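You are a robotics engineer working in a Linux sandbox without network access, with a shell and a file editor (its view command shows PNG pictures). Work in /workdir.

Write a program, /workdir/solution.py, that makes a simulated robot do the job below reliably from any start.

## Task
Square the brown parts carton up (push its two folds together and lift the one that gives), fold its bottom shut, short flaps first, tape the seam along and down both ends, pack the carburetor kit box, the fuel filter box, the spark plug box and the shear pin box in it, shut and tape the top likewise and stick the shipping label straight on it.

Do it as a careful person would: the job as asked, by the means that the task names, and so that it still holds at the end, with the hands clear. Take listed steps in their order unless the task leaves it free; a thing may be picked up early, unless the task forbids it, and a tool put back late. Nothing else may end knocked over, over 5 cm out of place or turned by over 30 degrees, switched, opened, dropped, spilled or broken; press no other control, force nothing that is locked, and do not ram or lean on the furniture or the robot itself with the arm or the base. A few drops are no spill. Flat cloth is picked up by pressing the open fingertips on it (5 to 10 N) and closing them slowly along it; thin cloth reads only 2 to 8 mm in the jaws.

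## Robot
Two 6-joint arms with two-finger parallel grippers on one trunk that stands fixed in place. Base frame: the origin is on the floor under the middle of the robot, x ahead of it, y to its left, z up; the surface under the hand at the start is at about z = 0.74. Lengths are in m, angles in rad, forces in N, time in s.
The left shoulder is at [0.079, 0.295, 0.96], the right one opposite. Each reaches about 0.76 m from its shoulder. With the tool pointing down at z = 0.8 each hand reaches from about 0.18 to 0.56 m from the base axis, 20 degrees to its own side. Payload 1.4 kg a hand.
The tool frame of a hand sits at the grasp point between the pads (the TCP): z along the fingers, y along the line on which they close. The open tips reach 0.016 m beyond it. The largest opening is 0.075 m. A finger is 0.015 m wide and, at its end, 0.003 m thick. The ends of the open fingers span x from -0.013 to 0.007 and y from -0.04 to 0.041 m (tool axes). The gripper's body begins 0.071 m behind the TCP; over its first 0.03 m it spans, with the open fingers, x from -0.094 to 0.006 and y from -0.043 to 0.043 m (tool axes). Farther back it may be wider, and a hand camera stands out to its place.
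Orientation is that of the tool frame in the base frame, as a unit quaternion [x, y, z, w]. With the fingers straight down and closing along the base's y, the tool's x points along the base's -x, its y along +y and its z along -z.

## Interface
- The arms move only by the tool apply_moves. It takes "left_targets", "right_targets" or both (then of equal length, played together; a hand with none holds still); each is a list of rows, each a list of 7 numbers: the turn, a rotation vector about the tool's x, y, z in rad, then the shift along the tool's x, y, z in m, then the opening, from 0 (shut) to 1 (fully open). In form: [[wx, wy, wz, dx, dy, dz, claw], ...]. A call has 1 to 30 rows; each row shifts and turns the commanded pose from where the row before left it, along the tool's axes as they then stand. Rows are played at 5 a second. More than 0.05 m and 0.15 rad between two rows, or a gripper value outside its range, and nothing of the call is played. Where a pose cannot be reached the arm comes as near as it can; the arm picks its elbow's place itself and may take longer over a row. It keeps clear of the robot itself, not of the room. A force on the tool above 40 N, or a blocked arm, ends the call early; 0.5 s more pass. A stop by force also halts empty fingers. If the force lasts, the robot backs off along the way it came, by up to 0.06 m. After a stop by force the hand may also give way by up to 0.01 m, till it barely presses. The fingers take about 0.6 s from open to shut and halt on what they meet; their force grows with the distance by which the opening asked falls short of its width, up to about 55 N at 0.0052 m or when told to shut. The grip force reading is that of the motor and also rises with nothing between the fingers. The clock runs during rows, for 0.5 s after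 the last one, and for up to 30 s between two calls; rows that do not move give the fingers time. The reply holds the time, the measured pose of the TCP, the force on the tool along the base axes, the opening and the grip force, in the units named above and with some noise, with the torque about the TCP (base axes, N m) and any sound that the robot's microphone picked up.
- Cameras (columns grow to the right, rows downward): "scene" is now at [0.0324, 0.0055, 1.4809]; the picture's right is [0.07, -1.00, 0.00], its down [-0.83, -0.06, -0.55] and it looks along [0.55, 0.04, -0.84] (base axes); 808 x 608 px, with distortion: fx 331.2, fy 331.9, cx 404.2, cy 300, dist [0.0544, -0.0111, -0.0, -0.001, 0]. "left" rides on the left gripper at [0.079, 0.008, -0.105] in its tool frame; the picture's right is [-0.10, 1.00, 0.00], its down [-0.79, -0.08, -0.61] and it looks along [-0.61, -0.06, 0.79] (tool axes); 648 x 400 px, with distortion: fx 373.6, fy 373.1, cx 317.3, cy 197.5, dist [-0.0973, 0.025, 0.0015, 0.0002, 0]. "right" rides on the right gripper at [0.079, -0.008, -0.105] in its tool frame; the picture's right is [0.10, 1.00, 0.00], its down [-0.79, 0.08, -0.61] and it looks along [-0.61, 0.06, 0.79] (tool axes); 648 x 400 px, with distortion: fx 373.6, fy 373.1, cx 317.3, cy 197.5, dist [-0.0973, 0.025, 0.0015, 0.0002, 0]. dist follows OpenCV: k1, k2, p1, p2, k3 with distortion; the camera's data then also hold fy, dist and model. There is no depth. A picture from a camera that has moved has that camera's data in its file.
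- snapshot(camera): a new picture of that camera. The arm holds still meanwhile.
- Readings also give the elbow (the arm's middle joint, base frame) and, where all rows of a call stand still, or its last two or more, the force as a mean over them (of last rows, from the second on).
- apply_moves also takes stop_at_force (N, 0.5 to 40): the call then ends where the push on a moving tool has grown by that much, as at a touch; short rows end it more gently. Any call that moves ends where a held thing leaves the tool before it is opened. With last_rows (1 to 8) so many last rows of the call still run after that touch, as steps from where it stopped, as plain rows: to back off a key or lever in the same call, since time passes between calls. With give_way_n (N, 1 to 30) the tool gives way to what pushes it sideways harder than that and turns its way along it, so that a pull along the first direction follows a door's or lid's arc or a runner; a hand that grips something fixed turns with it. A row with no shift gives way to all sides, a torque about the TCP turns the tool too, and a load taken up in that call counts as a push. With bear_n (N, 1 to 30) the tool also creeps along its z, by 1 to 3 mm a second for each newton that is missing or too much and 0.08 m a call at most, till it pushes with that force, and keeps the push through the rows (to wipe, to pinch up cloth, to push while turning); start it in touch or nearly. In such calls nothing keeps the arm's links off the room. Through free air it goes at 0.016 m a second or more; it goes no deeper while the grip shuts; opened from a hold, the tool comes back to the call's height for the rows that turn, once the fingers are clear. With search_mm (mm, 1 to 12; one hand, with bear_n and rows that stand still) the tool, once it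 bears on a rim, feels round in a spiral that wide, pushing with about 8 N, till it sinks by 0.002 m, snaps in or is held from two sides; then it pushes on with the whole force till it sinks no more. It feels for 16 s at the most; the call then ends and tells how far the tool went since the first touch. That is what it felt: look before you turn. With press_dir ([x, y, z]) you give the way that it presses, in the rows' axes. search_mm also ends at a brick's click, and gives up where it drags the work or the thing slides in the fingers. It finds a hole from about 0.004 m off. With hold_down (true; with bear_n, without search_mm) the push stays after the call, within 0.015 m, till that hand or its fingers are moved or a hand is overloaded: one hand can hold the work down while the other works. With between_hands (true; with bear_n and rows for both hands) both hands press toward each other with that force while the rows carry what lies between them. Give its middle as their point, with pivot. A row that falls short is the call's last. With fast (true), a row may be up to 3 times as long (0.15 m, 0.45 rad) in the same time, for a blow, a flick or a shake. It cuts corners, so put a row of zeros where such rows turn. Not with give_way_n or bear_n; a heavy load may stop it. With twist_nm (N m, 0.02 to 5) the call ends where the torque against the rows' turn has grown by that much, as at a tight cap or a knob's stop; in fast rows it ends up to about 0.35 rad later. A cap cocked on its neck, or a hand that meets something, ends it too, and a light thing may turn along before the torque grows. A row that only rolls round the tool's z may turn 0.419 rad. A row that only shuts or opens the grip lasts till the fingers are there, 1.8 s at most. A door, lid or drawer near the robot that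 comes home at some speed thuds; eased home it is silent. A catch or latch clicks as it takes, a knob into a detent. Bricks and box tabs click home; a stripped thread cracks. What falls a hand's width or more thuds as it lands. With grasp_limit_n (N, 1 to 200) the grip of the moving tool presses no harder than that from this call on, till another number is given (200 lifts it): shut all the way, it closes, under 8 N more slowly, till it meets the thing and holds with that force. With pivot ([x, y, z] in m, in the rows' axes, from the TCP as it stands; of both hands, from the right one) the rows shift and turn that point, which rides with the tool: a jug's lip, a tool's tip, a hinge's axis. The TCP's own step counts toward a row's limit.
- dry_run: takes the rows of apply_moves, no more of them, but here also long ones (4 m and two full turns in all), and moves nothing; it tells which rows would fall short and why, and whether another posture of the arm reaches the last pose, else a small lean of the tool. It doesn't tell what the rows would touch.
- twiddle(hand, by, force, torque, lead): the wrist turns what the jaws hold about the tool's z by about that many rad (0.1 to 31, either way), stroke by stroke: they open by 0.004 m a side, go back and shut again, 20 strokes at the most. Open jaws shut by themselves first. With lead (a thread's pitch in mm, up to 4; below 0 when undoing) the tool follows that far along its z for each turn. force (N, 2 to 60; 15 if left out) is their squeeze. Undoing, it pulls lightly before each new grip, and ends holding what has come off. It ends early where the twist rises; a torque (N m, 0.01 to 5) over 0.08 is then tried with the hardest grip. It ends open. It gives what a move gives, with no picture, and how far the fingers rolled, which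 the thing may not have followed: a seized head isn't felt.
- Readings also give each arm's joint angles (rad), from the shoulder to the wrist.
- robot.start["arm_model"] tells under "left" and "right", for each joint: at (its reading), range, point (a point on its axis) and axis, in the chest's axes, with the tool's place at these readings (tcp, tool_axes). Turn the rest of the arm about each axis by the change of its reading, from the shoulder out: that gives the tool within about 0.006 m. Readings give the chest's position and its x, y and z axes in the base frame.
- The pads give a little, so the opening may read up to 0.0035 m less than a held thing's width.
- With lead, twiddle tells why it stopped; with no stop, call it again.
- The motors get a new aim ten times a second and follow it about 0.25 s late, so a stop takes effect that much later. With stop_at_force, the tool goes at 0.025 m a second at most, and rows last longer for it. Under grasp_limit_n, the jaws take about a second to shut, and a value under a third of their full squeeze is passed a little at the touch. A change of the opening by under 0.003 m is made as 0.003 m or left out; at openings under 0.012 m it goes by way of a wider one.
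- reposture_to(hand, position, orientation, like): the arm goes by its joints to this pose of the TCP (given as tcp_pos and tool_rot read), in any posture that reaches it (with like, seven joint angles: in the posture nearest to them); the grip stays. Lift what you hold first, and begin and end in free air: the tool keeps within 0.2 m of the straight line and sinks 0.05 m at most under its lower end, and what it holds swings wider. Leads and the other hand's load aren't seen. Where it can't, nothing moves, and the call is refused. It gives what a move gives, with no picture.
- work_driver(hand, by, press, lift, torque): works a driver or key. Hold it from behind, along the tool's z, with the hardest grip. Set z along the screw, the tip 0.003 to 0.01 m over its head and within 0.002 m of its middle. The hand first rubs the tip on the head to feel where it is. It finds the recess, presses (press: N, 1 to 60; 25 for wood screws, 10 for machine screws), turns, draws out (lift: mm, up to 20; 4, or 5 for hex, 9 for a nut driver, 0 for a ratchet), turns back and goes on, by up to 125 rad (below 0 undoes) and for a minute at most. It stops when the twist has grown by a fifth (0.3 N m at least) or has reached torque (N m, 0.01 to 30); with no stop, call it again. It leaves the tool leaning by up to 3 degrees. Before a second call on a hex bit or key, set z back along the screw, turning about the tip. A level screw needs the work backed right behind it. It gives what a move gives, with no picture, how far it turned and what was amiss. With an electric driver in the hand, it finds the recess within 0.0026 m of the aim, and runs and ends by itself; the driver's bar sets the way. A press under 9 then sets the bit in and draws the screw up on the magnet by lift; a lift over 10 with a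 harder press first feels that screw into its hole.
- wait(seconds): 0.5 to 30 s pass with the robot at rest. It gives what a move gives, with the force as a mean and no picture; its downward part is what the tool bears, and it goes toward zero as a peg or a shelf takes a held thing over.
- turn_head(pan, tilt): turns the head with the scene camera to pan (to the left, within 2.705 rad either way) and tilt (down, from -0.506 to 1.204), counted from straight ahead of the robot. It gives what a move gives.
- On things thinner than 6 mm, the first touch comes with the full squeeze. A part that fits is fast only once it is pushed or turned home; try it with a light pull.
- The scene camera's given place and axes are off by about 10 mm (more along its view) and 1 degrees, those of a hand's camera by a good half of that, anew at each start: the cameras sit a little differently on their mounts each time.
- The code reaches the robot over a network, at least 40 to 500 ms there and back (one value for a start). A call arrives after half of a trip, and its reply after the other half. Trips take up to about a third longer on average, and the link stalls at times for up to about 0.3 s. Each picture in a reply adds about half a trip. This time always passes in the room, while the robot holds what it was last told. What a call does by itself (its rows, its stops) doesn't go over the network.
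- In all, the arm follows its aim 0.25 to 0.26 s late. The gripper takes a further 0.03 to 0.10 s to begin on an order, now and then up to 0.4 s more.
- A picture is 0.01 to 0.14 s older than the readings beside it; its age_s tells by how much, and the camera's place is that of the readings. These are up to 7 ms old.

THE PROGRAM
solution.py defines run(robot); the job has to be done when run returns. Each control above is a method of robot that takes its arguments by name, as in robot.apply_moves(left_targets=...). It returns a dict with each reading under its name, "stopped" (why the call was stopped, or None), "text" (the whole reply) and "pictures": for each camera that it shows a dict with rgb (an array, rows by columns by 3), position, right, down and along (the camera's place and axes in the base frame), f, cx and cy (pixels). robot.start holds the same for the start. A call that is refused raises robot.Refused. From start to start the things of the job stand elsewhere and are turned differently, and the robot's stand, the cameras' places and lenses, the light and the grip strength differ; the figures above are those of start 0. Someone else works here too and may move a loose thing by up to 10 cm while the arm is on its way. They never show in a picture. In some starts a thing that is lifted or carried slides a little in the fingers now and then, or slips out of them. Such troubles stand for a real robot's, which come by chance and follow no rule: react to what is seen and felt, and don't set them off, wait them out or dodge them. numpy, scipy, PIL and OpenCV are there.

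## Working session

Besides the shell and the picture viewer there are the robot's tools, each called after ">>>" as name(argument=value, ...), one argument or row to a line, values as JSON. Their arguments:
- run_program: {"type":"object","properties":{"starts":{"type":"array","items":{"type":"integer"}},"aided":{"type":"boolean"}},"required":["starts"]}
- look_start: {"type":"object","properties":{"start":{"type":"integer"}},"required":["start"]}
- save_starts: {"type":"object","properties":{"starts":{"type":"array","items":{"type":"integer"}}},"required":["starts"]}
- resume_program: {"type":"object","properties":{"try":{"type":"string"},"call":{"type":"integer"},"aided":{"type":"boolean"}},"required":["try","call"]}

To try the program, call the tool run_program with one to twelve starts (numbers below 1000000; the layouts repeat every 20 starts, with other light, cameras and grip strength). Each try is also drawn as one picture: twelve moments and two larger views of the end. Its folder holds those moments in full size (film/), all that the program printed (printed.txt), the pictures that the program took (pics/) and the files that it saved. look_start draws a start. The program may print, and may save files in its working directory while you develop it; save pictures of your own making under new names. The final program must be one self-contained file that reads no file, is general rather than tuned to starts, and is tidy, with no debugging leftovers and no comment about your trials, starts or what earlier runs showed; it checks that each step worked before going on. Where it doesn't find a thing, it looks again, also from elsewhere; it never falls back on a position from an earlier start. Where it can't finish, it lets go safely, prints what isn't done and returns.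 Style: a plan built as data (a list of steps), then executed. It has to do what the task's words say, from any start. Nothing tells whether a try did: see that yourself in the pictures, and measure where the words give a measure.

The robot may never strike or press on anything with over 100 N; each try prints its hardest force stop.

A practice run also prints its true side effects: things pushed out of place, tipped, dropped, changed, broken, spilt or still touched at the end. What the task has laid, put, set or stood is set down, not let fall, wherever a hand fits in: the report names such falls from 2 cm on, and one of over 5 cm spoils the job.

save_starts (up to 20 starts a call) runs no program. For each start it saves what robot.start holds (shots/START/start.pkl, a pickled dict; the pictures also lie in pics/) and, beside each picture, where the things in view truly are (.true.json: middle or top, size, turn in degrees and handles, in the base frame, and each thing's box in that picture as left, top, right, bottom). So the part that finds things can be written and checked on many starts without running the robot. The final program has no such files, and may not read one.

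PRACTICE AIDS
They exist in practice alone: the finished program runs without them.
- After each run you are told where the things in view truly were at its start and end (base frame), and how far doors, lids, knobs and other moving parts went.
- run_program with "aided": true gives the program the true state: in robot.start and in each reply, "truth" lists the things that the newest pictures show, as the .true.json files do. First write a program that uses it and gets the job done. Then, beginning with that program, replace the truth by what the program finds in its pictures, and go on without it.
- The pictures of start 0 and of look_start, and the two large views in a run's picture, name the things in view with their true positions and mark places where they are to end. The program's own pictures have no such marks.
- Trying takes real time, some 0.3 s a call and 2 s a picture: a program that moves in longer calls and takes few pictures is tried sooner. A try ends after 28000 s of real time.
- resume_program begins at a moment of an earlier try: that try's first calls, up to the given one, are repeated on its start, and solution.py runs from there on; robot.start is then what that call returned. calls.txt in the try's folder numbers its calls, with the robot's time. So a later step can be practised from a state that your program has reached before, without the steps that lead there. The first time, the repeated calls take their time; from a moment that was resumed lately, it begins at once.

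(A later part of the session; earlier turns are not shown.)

```bash
cd /workdir; for r in 049 053; do echo "== $r"; grep -v felt runs/${r}_start8/log.txt | python3 -c "
import sys,re
o=''
for l in sys.stdin:
    if l.startswith('    roller'): o+=' '+' '.join(l.split()[1:]).split('dn')[0]
    else: o+='\n'+' '.join(re.sub(r'e-?\d+,-?\d+,-?\d+|o\d+','',l.rpartition('|')[0]).split())[:70]
print(o)" | head -32; done
```

```text
== 049


 [163. -0. -34.] true [167. -1. -48.] gam 3 roll 0 -1 
#2 R 519,-133,1073 F3,-1,-4 [142. -0. -39.] true [146. -1. -52.] gam 2 roll 0 -1 

#4 R 498,-118,1070 F9,-3,-2 [110. -1. -41.] true [116. -2. -54.] gam 0 roll 0 -1 
#5 R 492,-110,1084 F8,-2,-2 [108. 4. -27.] true [117. 1. -42.] gam 2 roll 0 -1 
#6 R 486,-110,1092 F4,-3,-7 heard: rip [108. -1. -21.] true [117. -4. -35.] gam 4 roll 0 0 
#7 R 483,-107,1103 F2,-2,-8 [108. -2. -10.] true [116. -5. -23.] gam 5 roll 0 0 
#8 R 479,-104,1116 F6,-2,-6 [108. -1. 3.] true [115. -3. -12.] gam 6 roll 0 0 
#9 R 476,-100,1130 F3,-2,-6 [108. 2. 16.] true [115. -0. 1.] gam 8 roll 0 -1 
#10 R 468,-94,1145 F1,-1,-7 [99. 3. 31.] true [105. 1. 16.] gam 8 roll 0 -1 

#12 R 447,-82,1145 F1,0,0 [81. -2. 31.] true [87. -1. 17.] gam 10 roll 0 -1 
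#13 R 436,-74,1142 F1,-1,1 heard: snap, rip [73. -4. 28.] true [83. -3. 14.] gam 12 roll 1 0 

#15 R 405,-48,1142 F2,-2,2 heard: rip [32. -0. 28.] true [43. -1. 14.] gam 11 roll 1 0 
#16 R 381,-30,1143 F3,1,4 heard: rip [-0. 0. 29.] true [11. -2. 14.] gam 11 roll 1 0 
#17 R 361,-15,1143 F3,0,4 heard: rip [-24. -0. 29.] true [-13. -1. 14.] gam 11 roll 1 1 


#20 L 305,0,949 F-2,2,4 left hand out of reach, approached as far as t

== 053


 [-107. 3. 29.] true [-92. 1. 14.] gam 11 roll 0 0 
#2 R 286,33,1152 F0,2,-2 [-107. 1. 37.] true [-95. -2. 20.] gam 12 roll -1 0 
#3 R 285,35,1171 F-1,-3,-9 [-108. 5. 56.] true [-95. 3. 39.] gam 11 roll -1 -1 
#4 R 284,34,1189 F-1,-3,-8 [-108. 2. 74.] true [-96. 0. 57.] gam 11 roll -1 -1 
#5 R 284,33,1219 F-1,-3,-9 [-108. 2. 104.] true [-94. -2. 87.] gam 12 roll -1 -1 

#7 R 392,-257,1188 F1,1,0 heard: snap

#9 L 258,42,894 F-1,0,3

#11 L 320,8,870 F-3,3,0
#12 L 278,29,983 F1,-2,-1

 [ 130. -189. 79.] true [ 132. -184. 66.] gam 24 roll 0 -2 
#15 L 487,-64,968 F0,0,2
#16 L 486,-66,946 F-2,1,12
#17 R 244,42,1142 F1,-2,-4 [-91. -11. 66.] true [-73. -5. 56.] gam 48 roll 0 0 
#18 R 245,48,1098 F-1,1,2 heard: rip [-96. -4. 20.] true [-79. 6. 13.] gam 46 roll 0 -2 
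#19 R 234,51,1095 F1,-1,-2 [-104. -8. 19.] true [-83. -1. 13.] gam 47 roll 0 -1 
#20 R 229,53,1093 F2,-4,-2 [-108. -11. 19.] true [-87. -3. 13.] gam 48 roll 0 -1 
#21 R 225,58,1092 F1,-3,-2 heard: rip [-112. -10. 18.] true [-90. -1. 13.] gam 49 roll 0 -1 
#22 R 218,64,1092 F1,-4,-2 [-121. -9. 18.] true [-100. -0. 13.] gam 49 roll 0 -1 
#23 R 211,69,1092 F2,-2,0 [-131. -8. 18.] true [-110. 1. 12.] gam 48 roll 0 -1 
#24 R 199,78,1075 F1,-1,-5 [-153. -10. -4.] true [-132. -2. -13.] gam 46 roll 2 1 
#25 L 476,-64,947 F-4,3,12

#27 R 203,73,1075 F-1,1,-2 [-135. -15. 5.] true [-123. 13. -2.] gam 50 roll 1 0 
#28 R 208,58,1053 F-6,5,-3 heard: rip [-122. -26. -15.] true [-124. 35. -23.] gam 51 roll 2 1 
#29 R 198,38,1037 F-2,5,-2 heard: rip [-117. -49. -29.] true [-126. 14. -37.] gam 52 roll 3 2 
#30 R 194,26,1021 F-3,4,-2 [-111. -64. -43.] true [-125. 8. -49.] gam 53 roll 3 2 
```

```bash
cd /workdir; ls; ls dev; wc -l dev/*.py
```

```text
__pycache__
dev
pics
runs
shots
solution.py
start0
__pycache__
ba.py
ba2.py
ba3.py
ba4.py
calposes.pkl
crop.py
geo.py
kin0.py
last
lay.py
lg
lib.py
mont.py
opt.py
ortho.py
see
stages.py
   64 dev/ba.py
   34 dev/ba2.py
   31 dev/ba3.py
   53 dev/ba4.py
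    4 dev/crop.py
  138 dev/geo.py
   20 dev/kin0.py
   24 dev/lay.py
  215 dev/lib.py
   14 dev/mont.py
   19 dev/opt.py
   22 dev/ortho.py
  303 dev/stages.py
  941 total
```

```bash
cd /workdir; cat dev/lib.py
```

```text
import math,time,pickle,json,os
import numpy as np, cv2
from scipy.spatial.transform import Rotation as Rot
np.set_printoptions(precision=4,suppress=True,linewidth=170)
A=lambda *a: np.array(a,float)
X,Y,Z=np.eye(3)
rad=math.radians; deg=math.degrees
def unit(v): v=np.asarray(v,float); return v/np.linalg.norm(v)
def rot(v): return Rot.from_rotvec(v).as_matrix()
def rotvec(R): return Rot.from_matrix(R).as_rotvec()
def Rz(a): return rot(Z*a)
def frame(z,x):
    z=unit(z); x=unit(np.asarray(x,float)-z*np.dot(x,z)); return np.c_[x,np.cross(z,x),z]
DOWN=frame(-Z,-X)
LO=A(-2.583,-1.536,.035,-1.536,.035,-2.059); HI=A(3.019,2.059,3.054,1.536,3.107,2.059)
def _rx(a): c,s=math.cos(a),math.sin(a); return np.array([[1,0,0],[0,c,-s],[0,s,c]])
def _ry(a): c,s=math.cos(a),math.sin(a); return np.array([[c,0,s],[0,1,0],[-s,0,c]])
def _rz(a): c,s=math.cos(a),math.sin(a); return np.array([[c,-s,0],[s,c,0],[0,0,1]])
T0=np.array([[0,0,1],[0,1,0],[-1,0,0.]])
def fk(side,q):
    """side +1 left, -1 right. returns tcp, R, joint points, axes"""
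    R=_rz(-side*q[0]); p=A(.06,side*.3,.96); P=[p]; Ax=[-side*Z]
    p=p+R@A(.02,0,0); P.append(p); Ax.append(R[:,1]); R=R@_ry(q[1])
    p=p+R@A(0,0,.264); P.append(p); Ax.append(R[:,1]); R=R@_ry(q[2]-math.pi/2)
    p=p+R@A(.245,0,.06); P.append(p); Ax.append(R[:,1]); R=R@_ry(q[3])
    p=p+R@A(.074,0,0); P.append(p); Ax.append(side*R[:,2]); R=R@_rz(side*(q[4]-math.pi/2))
    P.append(p); Ax.append(-side*R[:,0]); R=R@_rx(-side*q[5])
    return p+R@A(.1663,0,-.044),R@T0,np.array(P),np.array(Ax)
def ik_all(side,p,R):
    """closed form; list of joint vectors (not limited)"""
    w=p-R@A(.044,0,.1663); d=w-A(.06,side*.3,.96); out=[]
    yaw=math.atan2(d[1],d[0]); r=math.hypot(d[0],d[1])-.02; h=d[2]
    M=_rz(-yaw)@R@T0.T
    psi=math.asin(max(-1,min(1,M[1,0]))); pitch=math.atan2(-M[2,0],M[0,0])
    for pitch in (pitch,):
        N=_rz(-psi)@_ry(-pitch)@M; roll=math.atan2(N[2,1],N[1,1])
        a=r-.074*math.cos(pitch); b=h+.074*math.sin(pitch)
        L1=.264;L2=math.hypot(.245,.06);D=math.hypot(a,b)
        c=(D*D-L1*L1-L2*L2)/(2*L1*L2)
        if abs(c)>1: continue
        e=math.acos(c); q2=math.atan2(a,b)-math.atan2(L2*math.sin(e),L1+L2*math.cos(e))
        q3=e+math.atan2(.06,.245)
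        q4=pitch-q2-(q3-math.pi/2); q4=(q4+math.pi)%(2*math.pi)-math.pi
        out.append(A(-side*yaw,q2,q3,q4,math.pi/2+side*psi,-side*roll))
    return out
def ik(side,p,R):
    s=ik_all(side,p,R); return s[0] if s else None
def margin(side,p,R):
    q=ik(side,p,R)
    if q is None: return -1.
    lo=LO.copy(); lo[2]=.3
    return float(min((q-lo).min(),(HI-q).min()))
class Hand:
    def __init__(s,name,side): s.name=name; s.side=side; s.grip=1.
class Bot:
    def __init__(s,robot):
        s.robot=robot; s.L=Hand('left',1); s.R=Hand('right',-1); s.n=0; s.truth={}
        s.logf=open('log.txt','a'); s.read(robot.start,True)
        for h in (s.L,s.R): h.grip=min(1.,h.open/.075) if h.force_grip<5 else 0.
        s.states={}
        if s.t>0:
            import glob
            best=None
            for f in sorted(glob.glob('/workdir/runs/*/state.pkl'))[::-1]:
                try: st=pickle.load(open(f,'rb'))
                except Exception: continue
                for t,v in st.items():
                    d=abs(t-s.t)*.001+np.linalg.norm(v['p'][0]-s.L.p)+np.linalg.norm(v['p'][1]-s.R.p)
                    if best is None or d<best[0]-1e-9: best=(d,v,f,t)
            if best and best[0]<.004:
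                for h,c in zip((s.L,s.R),best[1]['c']): h.cp,h.cR,h.grip=c
                s.mem=best[1].get('mem',{}); s.truth={**best[1].get('truth',{}),**s.truth}
                s.log('resumed',best[2],best[3],s.t,round(best[0],4))
            else: s.log('NO STATE FOUND')
    mem={}
    def keep(s):
        s.states[s.t]=dict(p=(s.L.p,s.R.p),c=[(h.cp,h.cR,h.grip) for h in (s.L,s.R)],mem=dict(s.mem),truth=dict(s.truth))
        pickle.dump(s.states,open('state.pkl','wb'))
    def log(s,*a): print(*a,file=s.logf,flush=True)
    def read(s,r,sync=False):
        s.last=r
        if r.get('truth'): s.truth.update({t['name'].replace('brown parts ',''):t for t in r['truth']})
        if 'left_tcp_pos' not in r: return r
        s.t=r['t']
        for h in (s.L,s.R):
            n=h.name; h.p=np.array(r[n+'_tcp_pos']); h.Rm=Rot.from_quat(r[n+'_tool_rot']).as_matrix()
            h.F=np.array(r[n+'_force']); h.T=np.array(r[n+'_ft_torque']); h.open=r[n+'_opening']; h.force_grip=r[n+'_grasp_force']
            h.q=np.delete(r[n+'_joint angles'],2)
            if sync: h.cp,h.cR=h.p.copy(),h.Rm.copy()
        return r
    def extra(s,r):
        std=('t:','left_','right_','chest','head pan','left joints allow','right joints allow','stops so far','stopped in')
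        return ' | '.join(l for l in r['text'].split('\n') if not l.startswith(std))
    def path(s,h,wps,step,turn,n_min=None):
        p,R,g=h.cp,h.cR,h.grip; segs=[]
        for w in wps:
            p1=p if w[0] is None else np.asarray(w[0],float); R1=R if len(w)<2 or w[1] is None else w[1]; g1=g if len(w)<3 or w[2] is None else w[2]
            n=max(1,math.ceil(np.linalg.norm(p1-p)/step-1e-6),math.ceil(np.linalg.norm(rotvec(R.T@R1))/turn-1e-6))
            segs.append([p,R,p1,R1,g1,n]); p,R,g=p1,R1,g1
        return segs
    def move(s,L=None,R=None,step=.03,turn=.12,tag='',**kw):
        """L,R: lists of (p,R,grip) waypoints."""
        job={h:s.path(h,w,step,turn) for h,w in ((s.L,L),(s.R,R)) if w}
        if len(job)==2 and len(job[s.L])==len(job[s.R]):
            for a,b in zip(job[s.L],job[s.R]): a[5]=b[5]=max(a[5],b[5])
        poses={}
        for h,segs in job.items():
            poses[h]=[]
            for p,Ra,p1,R1,g,n in segs:
                w=rotvec(Ra.T@R1)
                poses[h]+=[(p+(p1-p)*k/n,Ra@rot(w*k/n),g) for k in range(1,n+1)]
        N=max(len(v) for v in poses.values())
        for v in poses.values(): v+=[v[-1]]*(N-len(v))
        for i in range(0,N,30):
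            args={}
            for h,v in poses.items():
                rows=[]
                for p,Rr,g in v[i:i+30]:
                    rows.append([*rotvec(h.cR.T@Rr),*(h.cR.T@(p-h.cp)),float(g)]); h.cp,h.cR,h.grip=p,Rr,g
                args[h.name+'_targets']=[[float(x) for x in r] for r in rows]
            r=s.read(s.robot.apply_moves(**args,**kw)); s.n+=1
            s.report(tag,poses.keys(),r)
            for h in poses:
                if r['stopped'] or any(k.startswith(h.name+' hand out of reach') for k in r) or any(k in kw for k in('bear_n','give_way_n')): h.cp,h.cR=h.p.copy(),h.Rm.copy()
            s.keep()
            if r['stopped'] or any('hand out of reach' in k for k in r): break
        return r
    def report(s,tag,hands,r):
        I=lambda v:','.join(str(int(round(x))) for x in v)
        s.log(f'#{s.n} {tag}',*[f'{h.name[0].upper()} {I(h.p*1e3)} e{I((h.p-h.cp)*1e3)} F{I(h.F)} o{h.open*1e3:.0f}' for h in hands],(r['stopped'] or '')[:90],s.extra(r)[:200],'|',s.cstr())
    def go(s,h,p=None,R=None,g=None,**kw):
        return s.move(**{'L' if h is s.L else 'R':[(p,R,g)]},**kw)
    def via(s,h,wps,**kw): return s.move(**{'L' if h is s.L else 'R':wps},**kw)
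    def repost(s,h,p,R,tag=''):
        q=ik(h.side,p,R); kw={} if q is None else dict(like=[float(x) for x in np.insert(q,2,0)])
        r=s.read(s.robot.reposture_to(hand=h.name,position=[float(x) for x in p],orientation=[float(x) for x in Rot.from_matrix(R).as_quat()],**kw)); s.n+=1
        h.cp,h.cR=np.array(p,float),R; s.report('repost '+tag,[h],r); s.keep(); return r
    def wait(s,t=.5):
        r=s.read(s.robot.wait(seconds=t)); s.n+=1; s.report('wait',[s.L,s.R],r); s.keep(); return r
    def head(s,pan,tilt): s.n+=1; return s.read(s.robot.turn_head(pan=pan,tilt=tilt))
    def snap(s,cam='scene',tag=''):
        r=s.read(s.robot.snapshot(camera=cam)); s.n+=1; pic=r['pictures'][cam]
        s.log(f'#{s.n} snap {cam} {tag}',s.cstr()); s.keep()
        pickle.dump(dict(pic=pic,truth=r.get('truth'),L=(s.L.p,s.L.Rm,s.L.q,s.L.open),R=(s.R.p,s.R.Rm,s.R.q,s.R.open)),open(f'snap_{s.n:03d}_{cam}_{tag}.pkl','wb'))
        return pic
    def cstr(s):
        out=[]
        for t in s.last.get('truth') or []:
            n=t['name']
            if n=='brown parts carton': out.append(f"C{[round(x*1e3) for x in t['centre']]}y{t['yaw']:.0f}t{t['tilt']}".replace(' ',''))
            elif 'now' in t and abs(t['now'])>1.5 and 'back wall' not in n: out.append(f"{''.join(w[0] for w in n.split()[3:])}{t['now']:.{int(abs(t['now'])<10)}f}")
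        return ' '.join(sorted(out))
CAM={1:A(.079,.008,-.105),-1:A(.079,-.008,-.105)}
def look_pose(side,target,dist,along,up_hint):
    """tool pose that puts the camera at dist from the target, looking along 'along'"""
    al=unit(A(-.61,-.06*side,.79)); dn=unit(A(-.79,-.08*side,-.61))
    Ct=frame(al,dn); Cw=frame(along,up_hint); R=Cw@Ct.T
    return np.asarray(target)-unit(along)*dist-R@CAM[side],R
def project(pic,P):
    P=np.atleast_2d(P)-pic['position']; x=P@pic['right'];y=P@pic['down'];z=P@pic['along']
    x=x/z;y=y/z;k1,k2,p1,p2,k3=pic['dist'];r2=x*x+y*y;f=1+k1*r2+k2*r2*r2+k3*r2**3
    return np.c_[pic['cx']+pic['f']*(x*f+2*p1*x*y+p2*(r2+2*x*x)),pic['cy']+pic['fy']*(y*f+p1*(r2+2*y*y)+2*p2*x*y)]
def rays(pic,uv):
    K=np.array([[pic['f'],0,pic['cx']],[0,pic['fy'],pic['cy']],[0,0,1]])
    n=cv2.undistortPoints(np.asarray(uv,float).reshape(-1,1,2),K,np.array(pic['dist'],float)).reshape(-1,2)
    return n[:,:1]*pic['right']+n[:,1:]*pic['down']+pic['along']
def on_plane(pic,uv,z):
    d=rays(pic,uv); return pic['position']+d*((z-pic['position'][2])/d[:,2:])

def tipto(P,R): return np.asarray(P)-R[:,2]*.016
def tip(h): return h.p+h.Rm[:,2]*.016
KJ=A(80,80,80,10,10,10)
def jac(side,q,point=None):
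    p,R,P,Ax=fk(side,q); pt=p if point is None else point
    return np.vstack([np.cross(Ax,pt-P).T,Ax.T])
def loaded(side,p,R,F,at=None,M=(0,0,0)):
    """command pose under which the hand rests at (p,R) while it exerts force F at point 'at' (default: tip)"""
    q=ik(side,p,R); at=p+R[:,2]*.016 if at is None else at
    dq=jac(side,q,at).T@np.r_[F,M]/KJ
    return fk(side,q+dq)[:2]
def felt(h,at=None):
    q=ik(h.side,h.p,h.Rm); tau=(ik(h.side,h.cp,h.cR)-q)*KJ
    w=1/A(.4,1,.8,.08,.08,.06); J=jac(h.side,q,tip(h) if at is None else at)[:3]
    return np.linalg.lstsq(J.T*w[:,None],tau*w,rcond=None)[0]
def aim(head,tilt,x):
    """tool pointing 'tilt' deg from straight down toward heading 'head' deg, tool x as near to x as it can be"""
    h,t=rad(head),rad(tilt)
    return frame(A(math.sin(t)*math.cos(h),math.sin(t)*math.sin(h),-math.cos(t)),x)
TIP=A(0,0,.016)
def press(h,P,R,F,g=None,pt=TIP):
    """waypoint: tool point pt rests at P, pushing with F"""
    return (*loaded(h.side,P-R@pt,R,np.asarray(F,float),at=P),g)
def at(P,R,g=None,pt=TIP): return (P-R@pt,R,g)
def where(h,pt=TIP): return h.p+h.Rm@pt
def blade(head,tilt,n,xs):
    """tool z by heading and tilt, closing direction as near to n as it can be, x on the side of xs"""
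    z=aim(head,tilt,X+.3*Y)[:,2]; x=np.cross(n,z); return frame(z,x*np.sign(x@xs))
def cframe(b):
    t=b.truth['carton']; c=A(*t['centre']); C=Rz(rad(t['yaw']+90)); c[2]=.74
    return C,lambda bb,a,z: c+C@A(bb,a,z)
def sweep(b,h,pt,R,H,e0,e1,r,goal,Fr,Ft,lead=12,g=None,other=None,tag='sw',step=.01,n=14):
    """closed-loop arc about H; other(F) gives the other hand's waypoint"""
    for i in range(n):
        d=where(h,pt)-H; ph=deg(math.atan2(d@e1,d@e0))
        if ph>goal-2: return True
        if i and ph-last<.4*lead: Ft=min(Ft+1,14)
        last=ph
        a=rad(min(ph+lead,goal+2)); m=(a+rad(ph))/2
        er=lambda a:math.cos(a)*e0+math.sin(a)*e1
        F=Ft*er(m+math.pi/2)-Fr*er(m)
        job={h.name[0].upper():[press(h,H+r*er(a),R,F,g,pt)]}
        if other: job['R' if h is b.L else 'L']=[other(F)]
        b.move(**job,step=step,tag=tag)
        d=where(h,pt)-H; b.log('    felt',felt(h,where(h,pt)).round(1),Ft,round(deg(math.atan2(d@e1,d@e0))),round(math.hypot(d@e0,d@e1)*1e3))
    return False
```

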